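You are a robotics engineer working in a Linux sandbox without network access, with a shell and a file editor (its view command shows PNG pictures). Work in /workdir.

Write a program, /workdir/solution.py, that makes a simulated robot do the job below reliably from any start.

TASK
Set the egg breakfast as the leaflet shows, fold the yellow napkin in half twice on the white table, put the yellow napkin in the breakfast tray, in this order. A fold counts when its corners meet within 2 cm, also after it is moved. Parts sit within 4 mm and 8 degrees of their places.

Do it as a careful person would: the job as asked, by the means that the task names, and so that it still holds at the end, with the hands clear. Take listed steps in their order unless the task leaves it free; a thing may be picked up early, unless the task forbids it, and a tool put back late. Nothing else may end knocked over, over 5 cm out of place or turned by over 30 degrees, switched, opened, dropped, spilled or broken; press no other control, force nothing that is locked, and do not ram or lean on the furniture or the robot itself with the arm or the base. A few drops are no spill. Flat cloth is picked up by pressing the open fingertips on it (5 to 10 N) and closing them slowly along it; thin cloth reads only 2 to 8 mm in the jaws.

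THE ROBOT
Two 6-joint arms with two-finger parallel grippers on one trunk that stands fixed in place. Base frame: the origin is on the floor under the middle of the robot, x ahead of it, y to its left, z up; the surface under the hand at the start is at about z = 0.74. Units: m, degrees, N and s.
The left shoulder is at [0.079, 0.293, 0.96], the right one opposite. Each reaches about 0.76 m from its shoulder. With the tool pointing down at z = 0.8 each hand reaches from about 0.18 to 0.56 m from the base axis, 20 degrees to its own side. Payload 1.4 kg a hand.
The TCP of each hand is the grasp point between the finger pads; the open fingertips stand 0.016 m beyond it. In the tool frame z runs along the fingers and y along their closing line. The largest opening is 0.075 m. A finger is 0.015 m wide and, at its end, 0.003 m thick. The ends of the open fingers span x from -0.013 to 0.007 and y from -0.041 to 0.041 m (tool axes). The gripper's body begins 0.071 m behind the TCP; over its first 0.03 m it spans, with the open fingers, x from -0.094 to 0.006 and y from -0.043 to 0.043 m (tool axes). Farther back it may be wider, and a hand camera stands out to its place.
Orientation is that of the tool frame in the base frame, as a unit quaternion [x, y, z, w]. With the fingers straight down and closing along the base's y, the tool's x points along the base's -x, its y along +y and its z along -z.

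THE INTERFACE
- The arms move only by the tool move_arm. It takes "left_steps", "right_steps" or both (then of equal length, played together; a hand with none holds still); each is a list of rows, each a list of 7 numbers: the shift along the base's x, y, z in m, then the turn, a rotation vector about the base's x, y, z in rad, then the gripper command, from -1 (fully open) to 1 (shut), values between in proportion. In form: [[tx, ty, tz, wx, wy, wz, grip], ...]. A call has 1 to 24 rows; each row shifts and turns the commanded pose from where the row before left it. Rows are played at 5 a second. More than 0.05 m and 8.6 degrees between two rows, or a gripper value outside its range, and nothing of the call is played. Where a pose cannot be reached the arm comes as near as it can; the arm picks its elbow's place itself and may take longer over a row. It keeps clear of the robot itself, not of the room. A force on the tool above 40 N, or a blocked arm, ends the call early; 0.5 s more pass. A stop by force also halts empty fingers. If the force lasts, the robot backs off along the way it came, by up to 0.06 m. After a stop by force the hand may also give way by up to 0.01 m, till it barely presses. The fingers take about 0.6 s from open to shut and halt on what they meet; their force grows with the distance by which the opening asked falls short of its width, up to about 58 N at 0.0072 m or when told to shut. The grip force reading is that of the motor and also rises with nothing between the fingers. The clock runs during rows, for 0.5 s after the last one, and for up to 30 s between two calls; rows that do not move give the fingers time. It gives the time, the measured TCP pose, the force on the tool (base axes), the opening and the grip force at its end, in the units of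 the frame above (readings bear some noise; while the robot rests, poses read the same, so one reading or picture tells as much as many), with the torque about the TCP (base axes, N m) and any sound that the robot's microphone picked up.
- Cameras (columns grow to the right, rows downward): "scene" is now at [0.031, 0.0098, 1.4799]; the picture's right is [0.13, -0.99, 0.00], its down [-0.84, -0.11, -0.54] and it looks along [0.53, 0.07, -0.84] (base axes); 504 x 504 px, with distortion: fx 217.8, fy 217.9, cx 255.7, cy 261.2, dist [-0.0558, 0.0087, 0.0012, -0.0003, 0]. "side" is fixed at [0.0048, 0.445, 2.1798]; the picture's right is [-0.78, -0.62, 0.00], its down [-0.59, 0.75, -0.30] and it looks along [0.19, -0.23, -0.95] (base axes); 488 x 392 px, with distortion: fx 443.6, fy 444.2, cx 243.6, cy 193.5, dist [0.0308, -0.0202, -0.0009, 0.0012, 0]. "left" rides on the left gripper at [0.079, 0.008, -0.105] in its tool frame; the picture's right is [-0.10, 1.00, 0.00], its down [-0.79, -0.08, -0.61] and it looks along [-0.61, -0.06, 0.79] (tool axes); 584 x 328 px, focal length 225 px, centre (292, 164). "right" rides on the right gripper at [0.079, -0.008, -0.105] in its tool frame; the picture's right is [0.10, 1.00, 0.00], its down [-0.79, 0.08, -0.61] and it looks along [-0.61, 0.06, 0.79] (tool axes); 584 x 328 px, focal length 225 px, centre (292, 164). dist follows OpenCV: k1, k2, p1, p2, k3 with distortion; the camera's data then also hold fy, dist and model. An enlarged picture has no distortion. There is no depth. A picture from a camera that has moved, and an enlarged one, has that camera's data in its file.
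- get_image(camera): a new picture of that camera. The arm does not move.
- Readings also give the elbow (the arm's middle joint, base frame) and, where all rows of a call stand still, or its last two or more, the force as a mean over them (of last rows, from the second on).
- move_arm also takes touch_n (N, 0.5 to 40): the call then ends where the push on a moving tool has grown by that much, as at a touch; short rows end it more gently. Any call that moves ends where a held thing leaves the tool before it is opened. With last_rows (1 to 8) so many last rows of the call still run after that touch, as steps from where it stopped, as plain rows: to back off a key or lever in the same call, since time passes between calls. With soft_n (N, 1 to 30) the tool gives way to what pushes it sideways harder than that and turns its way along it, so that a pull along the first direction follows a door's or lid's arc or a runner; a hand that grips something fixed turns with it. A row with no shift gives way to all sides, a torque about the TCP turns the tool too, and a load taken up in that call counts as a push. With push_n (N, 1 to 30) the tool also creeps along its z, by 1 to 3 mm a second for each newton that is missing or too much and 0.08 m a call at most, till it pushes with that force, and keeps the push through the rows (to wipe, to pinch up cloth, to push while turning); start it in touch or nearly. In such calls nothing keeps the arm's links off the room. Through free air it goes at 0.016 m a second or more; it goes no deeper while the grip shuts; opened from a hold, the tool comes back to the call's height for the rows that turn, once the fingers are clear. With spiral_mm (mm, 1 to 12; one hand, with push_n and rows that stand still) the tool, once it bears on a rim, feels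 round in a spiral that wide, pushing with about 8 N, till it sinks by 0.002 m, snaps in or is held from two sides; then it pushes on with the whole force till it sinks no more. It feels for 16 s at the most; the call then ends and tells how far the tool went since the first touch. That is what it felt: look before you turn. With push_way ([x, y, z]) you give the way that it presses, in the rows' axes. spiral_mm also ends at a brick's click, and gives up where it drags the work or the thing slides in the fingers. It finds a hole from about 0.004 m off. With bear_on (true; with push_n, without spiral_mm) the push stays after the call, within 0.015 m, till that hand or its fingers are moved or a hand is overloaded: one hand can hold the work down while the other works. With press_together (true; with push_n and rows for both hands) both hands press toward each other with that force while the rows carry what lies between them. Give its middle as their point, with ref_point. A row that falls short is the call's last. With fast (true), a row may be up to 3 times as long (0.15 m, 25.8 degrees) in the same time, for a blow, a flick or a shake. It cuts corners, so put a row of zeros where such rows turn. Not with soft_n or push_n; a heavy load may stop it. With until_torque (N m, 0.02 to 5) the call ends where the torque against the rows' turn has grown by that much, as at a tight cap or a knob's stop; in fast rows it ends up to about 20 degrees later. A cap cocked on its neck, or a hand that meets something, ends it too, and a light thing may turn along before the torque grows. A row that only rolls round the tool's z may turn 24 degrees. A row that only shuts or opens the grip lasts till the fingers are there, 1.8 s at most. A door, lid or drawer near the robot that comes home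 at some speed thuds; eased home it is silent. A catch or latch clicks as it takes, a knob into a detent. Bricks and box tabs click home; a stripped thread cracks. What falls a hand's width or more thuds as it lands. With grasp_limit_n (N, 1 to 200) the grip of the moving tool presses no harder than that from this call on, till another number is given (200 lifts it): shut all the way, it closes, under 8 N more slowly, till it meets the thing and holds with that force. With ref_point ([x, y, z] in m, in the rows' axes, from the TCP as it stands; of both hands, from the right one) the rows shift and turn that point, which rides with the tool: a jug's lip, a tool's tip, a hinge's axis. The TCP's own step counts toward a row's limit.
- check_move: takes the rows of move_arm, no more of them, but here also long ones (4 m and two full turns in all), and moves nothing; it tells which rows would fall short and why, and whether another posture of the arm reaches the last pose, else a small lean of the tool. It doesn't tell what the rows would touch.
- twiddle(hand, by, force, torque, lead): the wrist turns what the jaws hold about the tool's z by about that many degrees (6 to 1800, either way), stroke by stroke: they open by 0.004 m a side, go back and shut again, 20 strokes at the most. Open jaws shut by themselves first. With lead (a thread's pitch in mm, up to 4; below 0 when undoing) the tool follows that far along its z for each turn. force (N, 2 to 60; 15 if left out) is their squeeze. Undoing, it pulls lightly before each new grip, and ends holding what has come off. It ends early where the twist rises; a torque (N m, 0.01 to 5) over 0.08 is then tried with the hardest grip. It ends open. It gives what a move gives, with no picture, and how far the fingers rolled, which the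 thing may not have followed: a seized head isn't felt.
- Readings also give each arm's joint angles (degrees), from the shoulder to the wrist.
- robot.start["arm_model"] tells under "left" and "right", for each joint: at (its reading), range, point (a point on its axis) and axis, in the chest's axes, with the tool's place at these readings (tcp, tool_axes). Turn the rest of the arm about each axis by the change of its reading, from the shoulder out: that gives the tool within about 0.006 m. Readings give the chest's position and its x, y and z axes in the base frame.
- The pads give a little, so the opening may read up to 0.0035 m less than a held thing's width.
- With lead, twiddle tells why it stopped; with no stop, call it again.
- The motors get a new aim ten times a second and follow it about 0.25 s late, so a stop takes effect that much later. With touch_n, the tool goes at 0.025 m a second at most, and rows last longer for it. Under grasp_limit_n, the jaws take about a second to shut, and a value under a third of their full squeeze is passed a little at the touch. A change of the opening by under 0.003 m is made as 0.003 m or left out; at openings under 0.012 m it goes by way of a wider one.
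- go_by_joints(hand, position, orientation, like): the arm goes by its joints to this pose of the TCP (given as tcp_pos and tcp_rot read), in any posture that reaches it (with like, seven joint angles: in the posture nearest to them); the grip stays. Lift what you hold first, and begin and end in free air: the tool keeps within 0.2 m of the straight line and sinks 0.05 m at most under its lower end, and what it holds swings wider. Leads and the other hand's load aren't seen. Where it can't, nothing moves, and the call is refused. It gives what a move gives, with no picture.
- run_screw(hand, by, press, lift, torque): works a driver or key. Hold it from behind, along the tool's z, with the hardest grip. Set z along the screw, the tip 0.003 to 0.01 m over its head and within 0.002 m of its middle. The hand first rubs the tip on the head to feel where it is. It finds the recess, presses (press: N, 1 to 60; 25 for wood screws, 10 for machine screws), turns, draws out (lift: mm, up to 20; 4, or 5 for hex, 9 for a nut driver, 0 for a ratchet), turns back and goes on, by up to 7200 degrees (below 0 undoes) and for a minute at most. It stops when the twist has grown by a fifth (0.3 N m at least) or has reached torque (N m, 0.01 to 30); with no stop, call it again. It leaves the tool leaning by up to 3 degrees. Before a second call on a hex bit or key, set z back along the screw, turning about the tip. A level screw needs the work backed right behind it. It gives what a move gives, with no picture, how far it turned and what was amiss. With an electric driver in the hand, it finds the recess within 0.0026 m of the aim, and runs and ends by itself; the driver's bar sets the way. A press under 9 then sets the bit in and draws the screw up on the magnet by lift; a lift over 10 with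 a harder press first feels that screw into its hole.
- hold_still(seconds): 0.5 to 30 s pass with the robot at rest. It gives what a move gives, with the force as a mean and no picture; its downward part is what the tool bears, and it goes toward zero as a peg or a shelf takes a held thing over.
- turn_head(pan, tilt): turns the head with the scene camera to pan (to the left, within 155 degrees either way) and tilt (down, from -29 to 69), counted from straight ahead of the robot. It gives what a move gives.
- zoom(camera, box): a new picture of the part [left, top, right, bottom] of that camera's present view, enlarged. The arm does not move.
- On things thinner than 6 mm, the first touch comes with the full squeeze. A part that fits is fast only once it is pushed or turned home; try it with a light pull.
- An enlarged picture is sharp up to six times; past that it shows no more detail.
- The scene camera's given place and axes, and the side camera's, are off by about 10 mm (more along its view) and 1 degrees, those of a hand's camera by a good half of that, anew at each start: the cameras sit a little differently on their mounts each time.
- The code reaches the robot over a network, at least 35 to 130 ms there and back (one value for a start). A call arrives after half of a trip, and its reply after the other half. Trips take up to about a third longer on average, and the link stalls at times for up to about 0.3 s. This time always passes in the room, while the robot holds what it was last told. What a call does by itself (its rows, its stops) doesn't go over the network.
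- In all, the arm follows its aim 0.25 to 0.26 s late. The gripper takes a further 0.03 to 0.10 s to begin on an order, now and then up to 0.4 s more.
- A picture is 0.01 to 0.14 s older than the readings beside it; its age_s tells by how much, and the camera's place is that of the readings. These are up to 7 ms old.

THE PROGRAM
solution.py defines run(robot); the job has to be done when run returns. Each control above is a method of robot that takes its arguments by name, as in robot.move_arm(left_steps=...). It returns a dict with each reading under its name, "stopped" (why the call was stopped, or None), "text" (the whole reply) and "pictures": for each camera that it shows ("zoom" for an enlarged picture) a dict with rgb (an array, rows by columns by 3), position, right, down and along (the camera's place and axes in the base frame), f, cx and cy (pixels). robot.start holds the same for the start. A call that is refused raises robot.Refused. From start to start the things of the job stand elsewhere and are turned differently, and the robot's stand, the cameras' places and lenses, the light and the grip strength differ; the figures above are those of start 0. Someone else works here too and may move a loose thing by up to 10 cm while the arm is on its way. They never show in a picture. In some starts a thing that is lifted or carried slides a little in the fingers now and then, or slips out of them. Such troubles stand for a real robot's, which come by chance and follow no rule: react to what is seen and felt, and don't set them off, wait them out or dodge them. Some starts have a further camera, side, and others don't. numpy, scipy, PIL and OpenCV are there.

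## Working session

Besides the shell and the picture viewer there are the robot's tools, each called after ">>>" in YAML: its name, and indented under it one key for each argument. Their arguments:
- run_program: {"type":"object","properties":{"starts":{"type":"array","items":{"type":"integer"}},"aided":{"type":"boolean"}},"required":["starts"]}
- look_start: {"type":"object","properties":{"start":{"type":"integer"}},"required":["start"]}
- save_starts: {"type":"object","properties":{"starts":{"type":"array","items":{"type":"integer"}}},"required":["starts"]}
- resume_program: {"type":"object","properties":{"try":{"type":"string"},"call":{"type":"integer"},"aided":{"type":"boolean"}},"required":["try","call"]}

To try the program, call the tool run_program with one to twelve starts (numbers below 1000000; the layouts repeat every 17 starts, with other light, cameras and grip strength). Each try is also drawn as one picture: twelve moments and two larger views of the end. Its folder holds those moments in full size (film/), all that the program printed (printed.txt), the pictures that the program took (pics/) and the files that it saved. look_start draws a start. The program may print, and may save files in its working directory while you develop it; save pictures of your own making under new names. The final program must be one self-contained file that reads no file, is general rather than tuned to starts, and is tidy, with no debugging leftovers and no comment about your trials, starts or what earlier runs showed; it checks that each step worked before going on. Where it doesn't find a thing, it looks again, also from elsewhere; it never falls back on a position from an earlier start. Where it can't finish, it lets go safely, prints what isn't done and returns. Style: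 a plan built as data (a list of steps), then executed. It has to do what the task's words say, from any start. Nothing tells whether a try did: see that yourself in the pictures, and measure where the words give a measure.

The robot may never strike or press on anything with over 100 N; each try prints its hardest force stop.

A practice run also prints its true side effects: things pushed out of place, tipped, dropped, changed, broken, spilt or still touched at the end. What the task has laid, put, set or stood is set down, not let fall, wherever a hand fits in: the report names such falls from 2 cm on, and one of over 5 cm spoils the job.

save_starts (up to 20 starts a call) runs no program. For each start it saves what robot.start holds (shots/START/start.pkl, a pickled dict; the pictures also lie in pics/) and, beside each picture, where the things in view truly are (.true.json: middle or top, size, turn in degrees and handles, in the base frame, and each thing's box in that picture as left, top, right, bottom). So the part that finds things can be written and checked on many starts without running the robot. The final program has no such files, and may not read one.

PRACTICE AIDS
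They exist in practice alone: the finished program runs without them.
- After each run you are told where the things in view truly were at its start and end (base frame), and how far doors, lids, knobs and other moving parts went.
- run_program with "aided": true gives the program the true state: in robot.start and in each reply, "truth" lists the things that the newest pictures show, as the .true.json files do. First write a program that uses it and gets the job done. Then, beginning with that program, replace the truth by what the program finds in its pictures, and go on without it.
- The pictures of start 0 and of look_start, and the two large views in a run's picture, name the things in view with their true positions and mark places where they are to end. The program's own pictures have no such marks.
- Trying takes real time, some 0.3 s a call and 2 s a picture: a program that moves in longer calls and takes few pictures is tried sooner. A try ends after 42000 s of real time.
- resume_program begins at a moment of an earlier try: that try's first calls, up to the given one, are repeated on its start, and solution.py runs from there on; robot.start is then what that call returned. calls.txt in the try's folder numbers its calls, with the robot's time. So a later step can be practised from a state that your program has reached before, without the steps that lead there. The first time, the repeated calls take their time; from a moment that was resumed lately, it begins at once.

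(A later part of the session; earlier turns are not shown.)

```bash
cd /workdir; for s in 18 20 21 22 23 26 27 30 31 33 17 19; do echo "== $s"; grep -E "variant|holds \[\(|  (laid half|placed|L gone|over|nearly|gone|FOLD 2|turned) \[|plan J" runs/022_start$s/log.txt | cut -d']' -f2- | cut -c1-190; done 2>/dev/null
```

```text
== 18
 variant [0.17 0.13 0.25] 0.04 36 -0.005 0.16 145 0.17 45
 plan J0.4 turn 5 bulge 0 [ 234.5 -184.3    0. ] [75.3 24.9  0. ]
 holds [(18.6, 20.5), (37.2, 20.0)] span 288.2 294.2 nu 0
     laid half [[385, 149, 1], [357, 483, 0], [539, 483, 185], [567, 152, 158]]  0.925
     placed [[399, 141, 0], [334, 480, 0], [353, 487, 23], [416, 139, 21]] 03:[-17, 2, -21] 12:[-19, -7, -23] 0.763
     L gone [[397, 143, 3], [334, 481, 0], [349, 488, 1], [410, 140, 6]] 03:[-13, 3, -3] 12:[-15, -7, -1] 0.754
     over [[392, 188, 3], [381, 229, 73], [395, 228, 75], [406, 184, 3]] 03:[-14, 4, 0] 12:[-14, 1, -2] 01:[11, -41, -70] 32:[11, -44, -72] 0.819
     nearly [[401, 177, 0], [386, 205, 38], [399, 204, 41], [417, 172, 3]] 03:[-16, 5, -3] 12:[-13, 1, -3] 01:[15, -28, -38] 32:[18, -32, -38] 0.785
     placed [[402, 173, 0], [399, 176, 14], [414, 175, 16], [418, 167, 2]] 03:[-16, 6, -2] 12:[-15, 1, -2] 01:[3, -3, -14] 32:[4, -8, -14] 0.77
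     gone [[401, 170, 0], [400, 171, 0], [415, 168, 1], [418, 164, 0]] 03:[-17, 6, 0] 12:[-15, 3, -1] 01:[1, -1, 0] 32:[3, -4, -1] 0.771
     FOLD 2 [[401, 170, 0], [398, 172, 1], [415, 169, 1], [417, 164, 1]] 03:[-16, 6, -1] 12:[-17, 3, 0] 01:[3, -2, -1] 32:[2, -5, 0] 0.77
 plan J6.0 turn -108 bulge -0.08 [-63.6 263.4   0. ]
     turned [[315, 575, -732], [342, 612, -740], [338, 620, -740], [336, 553, -716]] 03:[-21, 22, -16] 12:[4, -8, 0] 01:[-27, -37, 8] 32:[-2, -67, 24] 0.096
== 20
 variant [0.15 0.11 0.27] 0.05 36 -0.005 0.16 145 0.182 45
 plan J0.2 turn 2 bulge 0 [ 240.9 -176.1    0. ] [32.9  9.4  0. ]
 holds [(20.0, 20.3), (42.2, 20.0)] span 281.9 287.1 nu -6
     laid half [[376, 86, 8], [381, 438, 0], [537, 440, 180], [556, 99, 153]]  0.92
     placed [[354, 85, 0], [386, 435, 0], [385, 435, 20], [366, 89, 8]] 03:[-12, -4, -8] 12:[1, 0, -20] 0.763
     L gone [[356, 82, 0], [386, 434, 0], [378, 436, 1], [365, 91, 5]] 03:[-9, -9, -5] 12:[8, -2, -1] 0.757
     over [[360, 140, 0], [367, 205, 94], [363, 192, 74], [371, 146, 6]] 03:[-11, -6, -6] 12:[4, 13, 20] 01:[-7, -65, -94] 32:[8, -46, -68] 0.834
     nearly [[360, 140, 0], [356, 164, 38], [367, 158, 26], [371, 146, 6]] 03:[-11, -6, -6] 12:[-11, 6, 12] 01:[4, -24, -38] 32:[4, -12, -20] 0.789
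     placed [[361, 137, 0], [361, 148, 18], [367, 146, 2], [371, 143, 1]] 03:[-10, -6, -1] 12:[-6, 2, 16] 01:[0, -11, -18] 32:[4, -3, -1] 0.784
     gone [[351, 128, 0], [359, 137, 18], [359, 135, 1], [362, 133, 1]] 03:[-11, -5, -1] 12:[0, 2, 17] 01:[-8, -9, -18] 32:[3, -2, 0] 0.783
     FOLD 2 [[351, 128, 0], [352, 139, 17], [359, 134, 1], [361, 133, 1]] 03:[-10, -5, -1] 12:[-7, 5, 16] 01:[-1, -11, -17] 32:[2, -1, 0] 0.783
 plan J5.4 turn -96 bulge 0 [-18.  255.1   0. ]
     turned [[327, 390, 0], [343, 403, 16], [341, 394, 1], [339, 395, 1]] 03:[-12, -5, -1] 12:[2, 9, 15] 01:[-16, -13, -16] 32:[-2, 1, 0] 0.798
== 21
 variant [0.17 0.13 0.25] 0.045 36 0.001 0.16 145 0.17 60
 plan J0.2 turn -2 bulge 0 [ 251.3 -131.6    0. ] [109.3  25.6   0. ]
 holds [(21.6, 21.5), (39.2, 20.0)] span 290.3 284.3 nu -1
     laid half [[392, 93, 0], [407, 432, 3], [542, 438, 177], [555, 100, 164]]  0.917
     placed [[390, 90, 0], [408, 432, 2], [414, 429, 19], [399, 89, 19]] 03:[-9, 1, -19] 12:[-6, 3, -17] 0.789
     L gone [[388, 92, 0], [409, 433, 1], [412, 431, 7], [383, 100, 9]] 03:[5, -8, -9] 12:[-3, 2, -6] 0.788
     over [[374, 149, 0], [389, 202, 74], [388, 201, 69], [387, 160, 10]] 03:[-13, -11, -10] 12:[1, 1, 5] 01:[-15, -53, -74] 32:[-1, -41, -59] 0.82
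     nearly [[374, 148, 0], [390, 174, 24], [389, 174, 21], [387, 158, 10]] 03:[-13, -10, -10] 12:[1, 0, 3] 01:[-16, -26, -24] 32:[-2, -16, -11] 0.785
     placed [[373, 146, 0], [386, 165, 5], [385, 162, 5], [387, 155, 5]] 03:[-14, -9, -5] 12:[1, 3, 0] 01:[-13, -19, -5] 32:[2, -7, 0] 0.783
     gone [[360, 119, 0], [373, 137, 6], [371, 137, 6], [372, 129, 5]] 03:[-12, -10, -5] 12:[2, 0, 0] 01:[-13, -18, -6] 32:[1, -8, -1] 0.782
     FOLD 2 [[359, 119, 0], [372, 138, 5], [370, 137, 5], [372, 129, 4]] 03:[-13, -10, -4] 12:[2, 1, 0] 01:[-13, -19, -5] 32:[2, -8, -1] 0.782
 plan J5.0 turn -95 bulge 0 [-31.8 258.2   0. ]
     turned [[353, 596, -734], [340, 561, -737], [293, 512, -730], [327, 588, -740]] 03:[26, 8, 6] 12:[47, 49, -7] 01:[13, 35, 3] 32:[34, 76, -10] 0.058
== 22
 variant [0.15 0.11 0.27] 0.04 36 0.001 0.16 135 0.182 60
 plan J0.7 turn 9 bulge 0 [ 223.9 -197.4    0. ] [77.5 45.4  0. ]
 holds [(15.1, 17.3), (36.9, 20.0)] span 297.7 296.0 nu -8
     laid half [[409, 49, 0], [376, 399, 0], [553, 381, 177], [545, 34, 157]]  0.917
     placed [[410, 49, 0], [331, 396, 0], [362, 395, 15], [415, 49, 21]] 03:[-5, 0, -21] 12:[-31, 1, -15] 0.765
     L gone [[376, 51, 0], [330, 401, 0], [357, 397, 4], [385, 57, 11]] 03:[-9, -6, -11] 12:[-27, 4, -4] 0.758
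     over [[376, 82, 0], [363, 135, 86], [381, 132, 70], [389, 85, 10]] 03:[-13, -3, -10] 12:[-18, 3, 16] 01:[13, -53, -86] 32:[8, -47, -60] 0.826
     nearly [[376, 82, 0], [369, 101, 47], [387, 104, 34], [391, 82, 9]] 03:[-15, 0, -9] 12:[-18, -3, 13] 01:[7, -19, -47] 32:[4, -22, -25] 0.791
     placed [[373, 79, 0], [376, 79, 15], [393, 89, 12], [393, 77, 0]] 03:[-20, 2, 0] 12:[-17, -10, 3] 01:[-3, 0, -15] 32:[0, -12, -12] 0.774
     gone [[366, 44, 0], [354, 49, 7], [381, 55, 5], [385, 43, 2]] 03:[-19, 1, -2] 12:[-27, -6, 2] 01:[12, -5, -7] 32:[4, -12, -3] 0.772
     FOLD 2 [[366, 43, 0], [355, 49, 12], [381, 54, 4], [385, 42, 2]] 03:[-19, 1, -2] 12:[-26, -5, 8] 01:[11, -6, -12] 32:[4, -12, -2] 0.772
 plan J6.0 turn -105 bulge 0 [-29.9 286.6   0. ]
     turned [[369, 455, -308], [343, 436, -469], [371, 438, -459], [418, 455, -363]] 03:[-49, 0, 55] 12:[-28, -2, -10] 32:[47, 17, 96] 0.456
== 23
 variant [0.17 0.13 0.25] 0.05 36 -0.005 0.172 135 0.17 30
 plan J1.5 turn -3 bulge 0 [ 245.5 -142.     0. ] [88.6  3.4  0. ]
 holds [(20.9, 20.7), (41.4, 20.0)] span 281.5 282.0 nu 0
     laid half [[393, 3, 0], [398, 337, 0], [550, 325, 202], [542, -13, 152]]  0.942
     placed [[402, 1, 0], [392, 341, 11], [407, 337, 22], [412, -11, 13]] 03:[-10, 12, -13] 12:[-15, 4, -11] 0.768
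     L gone [[403, 0, 0], [392, 342, 10], [404, 336, 7], [408, -8, 4]] 03:[-5, 8, -4] 12:[-12, 6, 3] 0.769
     over [[410, 45, 0], [401, 78, 71], [412, 81, 61], [417, 37, 3]] 03:[-7, 8, -3] 12:[-11, -3, 10] 01:[9, -33, -71] 32:[5, -44, -58] 0.818
     nearly [[410, 45, 0], [402, 56, 35], [412, 64, 27], [417, 37, 4]] 03:[-7, 8, -4] 12:[-10, -8, 8] 01:[8, -11, -35] 32:[5, -27, -23] 0.783
     placed [[414, 36, 0], [410, 36, 9], [419, 44, 4], [422, 29, 7]] 03:[-8, 7, -7] 12:[-9, -8, 5] 01:[4, 0, -9] 32:[3, -15, 3] 0.781
     gone [[401, 10, 0], [391, 16, 7], [405, 19, 3], [409, 1, 7]] 03:[-8, 9, -7] 12:[-14, -3, 4] 01:[10, -6, -7] 32:[4, -18, 4] 0.78
     FOLD 2 [[400, 10, 0], [389, 17, 6], [403, 20, 2], [407, 2, 5]] 03:[-7, 8, -5] 12:[-14, -3, 4] 01:[11, -7, -6] 32:[4, -18, 3] 0.78
 plan J5.7 turn -101 bulge 0 [-38.  273.4   0. ]
     turned [[365, 285, 0], [347, 310, 4], [365, 306, 1], [372, 281, 5]] 03:[-7, 4, -5] 12:[-18, 4, 3] 01:[18, -25, -4] 32:[7, -25, 4] 0.769
== 26
 variant [0.15 0.11 0.27] 0.045 36 -0.005 0.172 135 0.182 30
 holds [(17.1, 22.0), (40.4, 20.0)] span 286.5 294.0 nu -6
     laid half [[391, 48, 0], [370, 390, 0], [552, 379, 201], [551, 40, 177]]  0.941
     placed [[407, 50, 0], [339, 387, 0], [364, 389, 23], [408, 46, 10]] 03:[-1, 4, -10] 12:[-25, -2, -23] 0.764
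     L gone [[407, 50, 0], [339, 387, 0], [358, 388, 1], [407, 42, 1]] 03:[0, 8, -1] 12:[-19, -1, -1] 0.759
     over [[407, 94, 0], [391, 124, 77], [405, 133, 81], [408, 86, 1]] 03:[-1, 8, -1] 12:[-14, -9, -4] 01:[16, -30, -77] 32:[3, -47, -80] 0.827
     nearly [[407, 93, 0], [394, 106, 43], [410, 114, 46], [408, 85, 1]] 03:[-1, 8, -1] 12:[-16, -8, -3] 01:[13, -13, -43] 32:[-2, -29, -45] 0.793
     placed [[411, 81, 0], [402, 89, 13], [415, 96, 19], [414, 70, 1]] 03:[-3, 11, -1] 12:[-13, -7, -6] 01:[9, -8, -13] 32:[-1, -26, -18] 0.778
     gone [[409, 64, 0], [397, 70, 3], [415, 76, 8], [412, 54, 5]] 03:[-3, 10, -5] 12:[-18, -6, -5] 01:[12, -6, -3] 32:[-3, -22, -3] 0.773
     FOLD 2 [[407, 65, 0], [395, 70, 1], [413, 76, 1], [410, 55, 5]] 03:[-3, 10, -5] 12:[-18, -6, 0] 01:[12, -5, -1] 32:[-3, -21, 4] 0.773
 plan J6.1 turn -109 bulge -0.08 [-61.9 265.3   0. ]
     turned [[204, 563, -723], [357, 450, -740], [359, 465, -714], [207, 560, -740]] 03:[-3, 3, 17] 12:[-2, -15, -26] 0.057
== 27
 variant [0.17 0.13 0.25] 0.04 36 0.001 0.172 145 0.17 45
 holds [(18.3, 23.8), (42.8, 20.0)] span 289.9 295.7 nu 1
     laid half [[382, -80, 0], [366, 270, 0], [555, 285, 196], [539, -48, 149]]  0.936
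     placed [[369, -83, 0], [368, 268, 0], [380, 266, 21], [381, -82, 15]] 03:[-12, -1, -15] 12:[-12, 2, -21] 0.77
     L gone [[369, -83, 0], [367, 268, 0], [374, 265, 1], [380, -80, 1]] 03:[-11, -3, -1] 12:[-7, 3, -1] 0.755
     over [[368, -12, 0], [367, 35, 68], [371, 39, 66], [380, -10, 2]] 03:[-12, -2, -2] 12:[-4, -4, 2] 01:[1, -47, -68] 32:[9, -49, -64] 0.823
     nearly [[368, -13, 0], [368, 15, 38], [373, 19, 35], [380, -11, 1]] 03:[-12, -2, -1] 12:[-5, -4, 3] 01:[0, -28, -38] 32:[7, -30, -34] 0.788
     placed [[369, -15, 0], [370, 5, 14], [382, -2, 4], [381, -13, 2]] 03:[-12, -2, -2] 12:[-12, 7, 10] 01:[-1, -20, -14] 32:[-1, -11, -2] 0.779
     gone [[362, -38, 0], [360, -18, 0], [372, -23, 1], [373, -36, 1]] 03:[-11, -2, -1] 12:[-12, 5, -1] 01:[2, -20, 0] 32:[1, -13, 0] 0.773
     FOLD 2 [[361, -38, 0], [358, -18, 0], [371, -22, 1], [372, -35, 1]] 03:[-11, -3, -1] 12:[-13, 4, -1] 01:[3, -20, 0] 32:[1, -13, 0] 0.773
 plan J5.9 turn -100 bulge 0 [ -6.6 264.8   0. ]
     turned [[352, 233, 0], [348, 267, 0], [363, 254, 1], [363, 236, 1]] 03:[-11, -3, -1] 12:[-15, 13, -1] 01:[4, -34, 0] 32:[0, -18, 0] 0.771
== 30
 variant [0.15 0.11 0.27] 0.05 36 0.001 0.172 145 0.182 45
 plan J0.6 turn 1 bulge 0 [ 234.8 -159.3    0. ] [90.4 33.2  0. ]
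 holds [(15.6, 20.7), (56.0, 20.0)] span 278.4 281.6 nu -1
     laid half [[441, 49, 0], [360, 363, 0], [551, 386, 186], [552, 38, 174]]  0.926
     placed [[443, 55, 1], [343, 360, 0], [363, 378, 18], [430, 31, 17]] 03:[13, 24, -16] 12:[-20, -18, -18] 0.771
     L gone [[419, 54, 0], [344, 364, 0], [359, 379, 10], [400, 32, 9]] 03:[19, 22, -9] 12:[-15, -15, -10] 0.77
     over [[416, 108, 0], [389, 135, 62], [405, 134, 71], [401, 84, 14]] 03:[15, 24, -14] 12:[-16, 1, -9] 01:[27, -27, -62] 32:[-4, -50, -57] 0.813
     nearly [[416, 108, 0], [398, 114, 21], [414, 113, 33], [401, 83, 11]] 03:[15, 25, -11] 12:[-16, 1, -12] 01:[18, -6, -21] 32:[-13, -30, -22] 0.789
     placed [[418, 99, 0], [403, 101, 8], [425, 96, 12], [406, 74, 9]] 03:[12, 25, -9] 12:[-22, 5, -4] 01:[15, -2, -8] 32:[-19, -22, -3] 0.783
     gone [[412, 71, 0], [395, 72, 10], [416, 66, 3], [398, 47, 10]] 03:[14, 24, -10] 12:[-21, 6, 7] 01:[17, -1, -10] 32:[-18, -19, 7] 0.782
     FOLD 2 [[412, 70, 0], [394, 71, 5], [415, 65, 2], [397, 46, 4]] 03:[15, 24, -4] 12:[-21, 6, 3] 01:[18, -1, -5] 32:[-18, -19, 2] 0.782
 plan J6.2 turn -110 bulge -0.08 [-60.6 268.4   0. ]
     turned [[326, 332, -733], [293, 386, -740], [291, 374, -740], [309, 336, -740]] 03:[17, -4, 7] 12:[2, 12, 0] 01:[33, -54, 7] 32:[18, -38, 0] 0.047
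== 31
 variant [0.17 0.13 0.25] 0.045 36 -0.005 0.16 145 0.17 60
 plan J0.2 turn 4 bulge 0 [ 234.8 -159.3    0. ] [45.4 41.5  0. ]
 holds [(22.4, 25.2), (40.1, 20.0)] span 281.5 284.2 nu -1
     laid half [[392, 123, 0], [450, 417, 0], [538, 424, 172], [562, 101, 167]]  0.912
     placed [[384, 110, 0], [452, 414, 0], [432, 429, 19], [429, 103, 33]] 03:[-45, 7, -33] 12:[20, -15, -19] 0.773
     L gone [[377, 109, 0], [452, 413, 0], [428, 428, 9], [404, 97, 4]] 03:[-27, 12, -4] 12:[24, -15, -9] 0.766
     over [[413, 167, 0], [401, 206, 12], [445, 196, 25], [440, 160, 5]] 03:[-27, 7, -5] 12:[-44, 10, -13] 01:[12, -39, -12] 32:[-5, -36, -20] 0.831
     nearly [[409, 167, 0], [392, 207, 14], [444, 194, 2], [437, 159, 3]] 03:[-28, 8, -3] 12:[-52, 13, 12] 01:[17, -40, -14] 32:[-7, -35, 1] 0.798
     placed [[407, 164, 0], [387, 201, 15], [443, 187, 2], [435, 154, 1]] 03:[-28, 10, -1] 12:[-56, 14, 13] 01:[20, -37, -15] 32:[-8, -33, -1] 0.781
     gone [[402, 162, 0], [383, 200, 15], [438, 183, 2], [429, 151, 1]] 03:[-27, 11, -1] 12:[-55, 17, 13] 01:[19, -38, -15] 32:[-9, -32, -1] 0.781
     FOLD 2 [[399, 160, 0], [379, 196, 15], [435, 181, 6], [426, 148, 1]] 03:[-27, 12, -1] 12:[-56, 15, 9] 01:[20, -36, -15] 32:[-9, -33, -5] 0.782
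 plan J6.2 turn -97 bulge -0.16 [-70.  216.6   0. ]
     turned [[328, 371, 0], [304, 415, 8], [363, 396, 7], [355, 362, 2]] 03:[-27, 9, -2] 12:[-59, 19, 1] 01:[24, -44, -8] 32:[-8, -34, -5] 0.786
== 33
 variant [0.15 0.11 0.27] 0.04 36 -0.005 0.16 135 0.182 60
 plan J3.7 turn 11 bulge 0 [ 199.8 -242.7    0. ] [69.1 31.6  0. ]
 holds [(17.5, 21.6), (27.1, 20.0)] span 299.6 300.1 nu -6
     laid half [[385, -83, 0], [371, 272, 0], [559, 277, 180], [549, -73, 154]]  0.92
     placed [[369, -85, 0], [379, 270, 0], [386, 260, 17], [386, -92, 22]] 03:[-17, 7, -22] 12:[-7, 10, -17] 0.767
     L gone [[366, -84, 0], [379, 272, 0], [379, 259, 1], [377, -85, 10]] 03:[-11, 1, -10] 12:[0, 13, -1] 0.758
     over [[361, -10, 0], [369, 41, 80], [370, 35, 57], [376, -11, 10]] 03:[-15, 1, -10] 12:[-1, 6, 23] 01:[-8, -51, -80] 32:[6, -46, -47] 0.821
     nearly [[361, -10, 0], [370, 19, 44], [369, 20, 25], [376, -12, 10]] 03:[-15, 2, -10] 12:[1, -1, 19] 01:[-9, -29, -44] 32:[7, -32, -15] 0.785
     placed [[366, -28, 0], [375, -5, 17], [378, -8, 11], [381, -29, 13]] 03:[-15, 1, -13] 12:[-3, 3, 6] 01:[-9, -23, -17] 32:[3, -21, 2] 0.781
     gone [[355, -57, 0], [362, -37, 7], [370, -36, 9], [370, -57, 12]] 03:[-15, 0, -12] 12:[-8, -1, -2] 01:[-7, -20, -7] 32:[0, -21, 3] 0.77
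     FOLD 2 [[355, -57, 0], [359, -37, 4], [371, -37, 6], [371, -59, 6]] 03:[-16, 2, -6] 12:[-12, 0, -2] 01:[-4, -20, -4] 32:[0, -22, 0] 0.77
 plan J6.5 turn -96 bulge 0.08 [ -4.8 286.1   0. ]
     turned [[349, 233, 0], [353, 262, 3], [365, 259, 7], [363, 235, 6]] 03:[-14, -2, -6] 12:[-12, 3, -4] 01:[-4, -29, -3] 32:[-2, -24, -1] 0.771
== 17
 variant [0.17 0.13 0.25] 0.05 36 0.001 0.16 135 0.17 30
 plan J0.7 turn 1 bulge 0 [ 229.2 -136.6    0. ] [66.9 43.5  0. ]
 holds [(18.3, 25.4), (28.1, 20.0)] span 304.5 268.4 nu -5
     laid half [[475, 289, 0], [456, 552, 30], [407, 450, 354], [303, 289, 139]]  1.094
     placed [[497, 274, 0], [389, 582, -22], [367, 459, 281], [272, 271, 96]]  1.021
     L gone [[504, 284, 0], [386, 568, -54], [514, 499, 15], [276, 365, 0]]  0.82
== 19
 variant [0.15 0.11 0.27] 0.045 36 0.001 0.16 135 0.182 30
 plan J2.1 turn 5 bulge 0 [ 226.1 -153.9    0. ] [14.8 38.4  0. ]
 holds [(6.7, 25.7), (50.0, 20.0)] span 293.3 280.8 nu -5
     laid half [[390, 12, 6], [413, 247, 5], [552, 333, 185], [553, -4, 158]]  0.925
     placed [[374, 7, 6], [424, 252, 5], [422, 319, 19], [395, -19, 7]] 03:[-21, 26, -1] 12:[2, -67, -14] 0.78
     L gone [[374, 6, 3], [424, 253, 0], [412, 323, 4], [396, -13, 8]] 03:[-22, 19, -5] 12:[12, -70, -4] 0.781
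```

```bash
cd /workdir; python3 tmp/lab.py 022 0.6 6 "hung,laid half,FOLD 1,gone,FOLD 2,turned" 18 20 21 22 23 26
```

```text
(no output)
```

View /workdir/tmp/m.png

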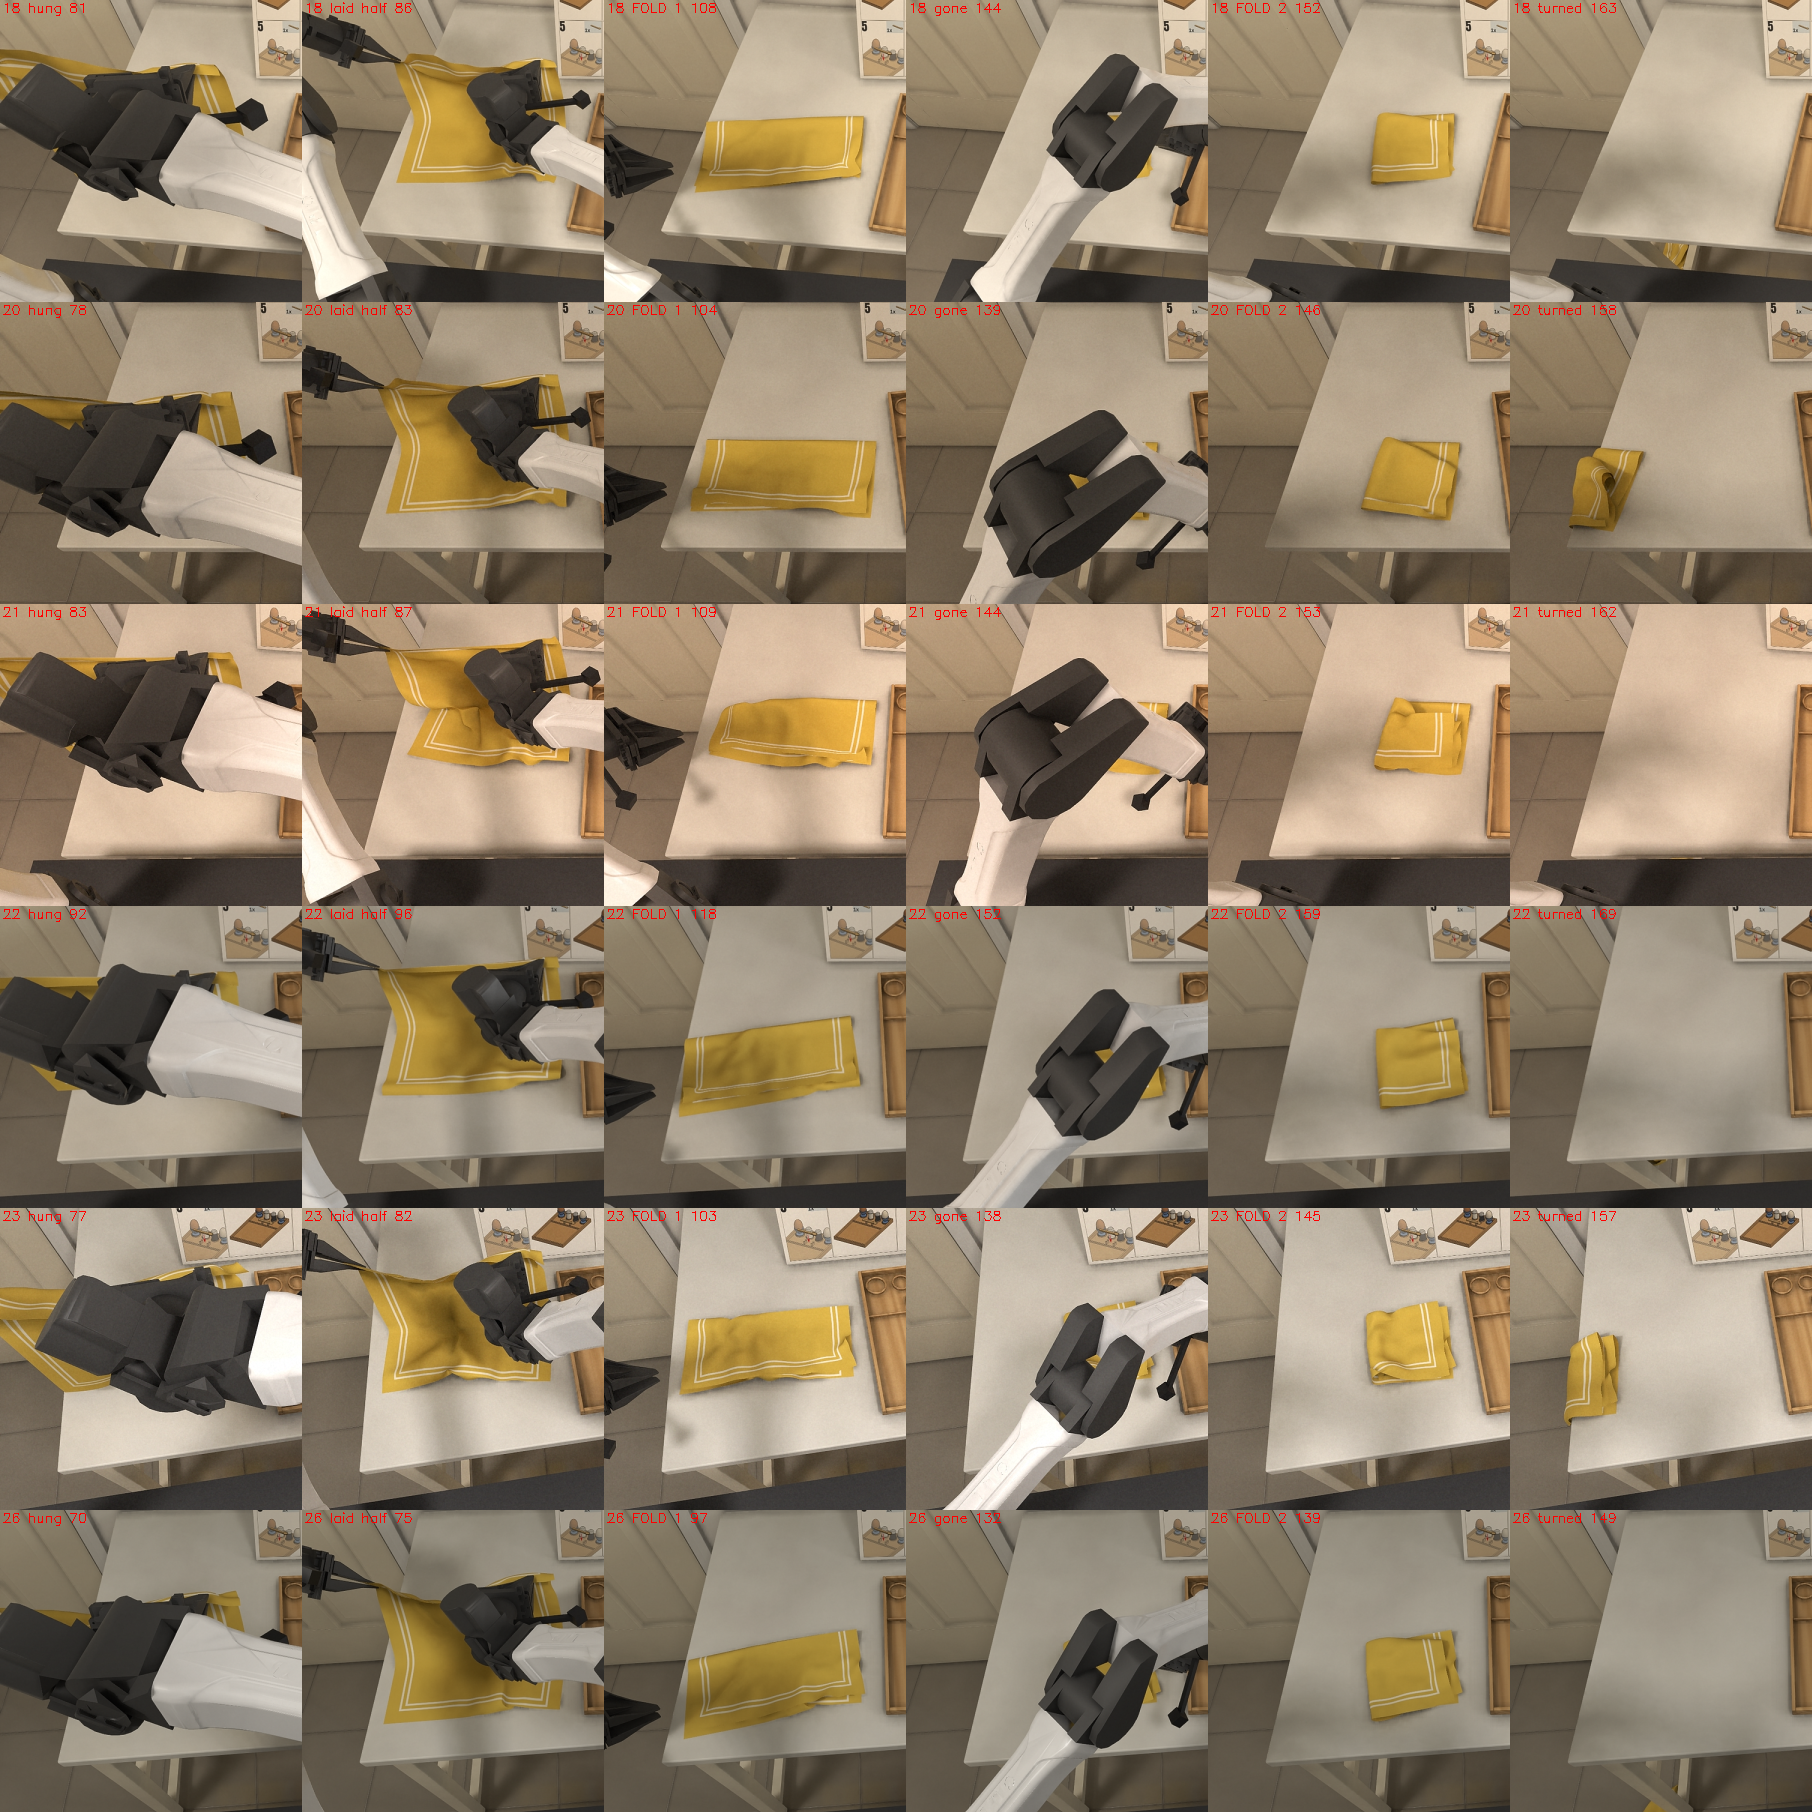

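```bash
cd /workdir; ls; ls src tmp | head -150; wc -l src/*.py; cat build.sh
```

```text
build.sh
lab
mont.py
pics
runs
shots
solution.py
src
start0
tmp
tmp2
src:
dev.py
e1.py
e10.py
e11.py
e12.py
e13.py
e14.py
e15.py
e16.py
e17.py
e18.py
e19.py
e2.py
e3.py
e4.py
e5.py
e6.py
e7.py
e8.py
e9.py
exp_base.py
kin.py
off.py
p1_math.py
p2_vision.py
p3_shapes.py
p4_robot.py
p5_belief.py
p7_cell.py
vis0.py
x_cloth.py
x_cone.py
x_f2.py
x_face.py
x_flap.py
x_fold.py
x_two.py

tmp:
a.py
a.txt
b.py
b.txt
bat.py
bat2.py
bat3.py
c.py
cal.pkl
close.pkl
cor.py
data.pkl
ext.py
ext2.py
f16.txt
f4.txt
fake.py
fake2.py
feas.py
feas2.py
feas3.py
fing.pkl
fing.py
g.py
g2.py
g3.py
geo.py
guard.pkl
guard.py
guard2.py
guard3.py
h.py
k.py
kp.py
lab.py
lg.sh
log.pkl
log.txt
m.png
m2.png
sf.py
sf2.py
sp.py
tab.py
traypics.pkl
tw.py
v.py
z.py
zz.py
    34 src/dev.py
    25 src/e1.py
    21 src/e10.py
    51 src/e11.py
    38 src/e12.py
    17 src/e13.py
    18 src/e14.py
    19 src/e15.py
    14 src/e16.py
    22 src/e17.py
    53 src/e18.py
    66 src/e19.py
    22 src/e2.py
    31 src/e3.py
    23 src/e4.py
    23 src/e5.py
    22 src/e6.py
    22 src/e7.py
    52 src/e8.py
    34 src/e9.py
    52 src/exp_base.py
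    32 src/kin.py
    78 src/off.py
   118 src/p1_math.py
   159 src/p2_vision.py
   146 src/p3_shapes.py
   252 src/p4_robot.py
    97 src/p5_belief.py
    87 src/p7_cell.py
    78 src/vis0.py
   120 src/x_cloth.py
    88 src/x_cone.py
   106 src/x_f2.py
   105 src/x_face.py
    30 src/x_flap.py
   130 src/x_fold.py
   107 src/x_two.py
  2392 total
#!/bin/bash
cd /workdir
if [ -z "$1" ]; then cat src/p[0-9]*.py > solution.py; else cat src/p[0-9]*.py src/dev.py "$@" > solution.py; fi
python3 - <<'P'
import ast,collections
t=ast.parse(open('solution.py').read()); n=collections.Counter()
for s in t.body:
    if isinstance(s,(ast.FunctionDef,ast.ClassDef)): n[s.name]+=1
    elif isinstance(s,ast.Assign):
        for x in s.targets:
            for y in ast.walk(x):
                if isinstance(y,ast.Name) and isinstance(y.ctx,ast.Store): n[y.id]+=1
print('duplicates:',[k for k,v in n.items() if v>1])
P
wc -l solution.py
```

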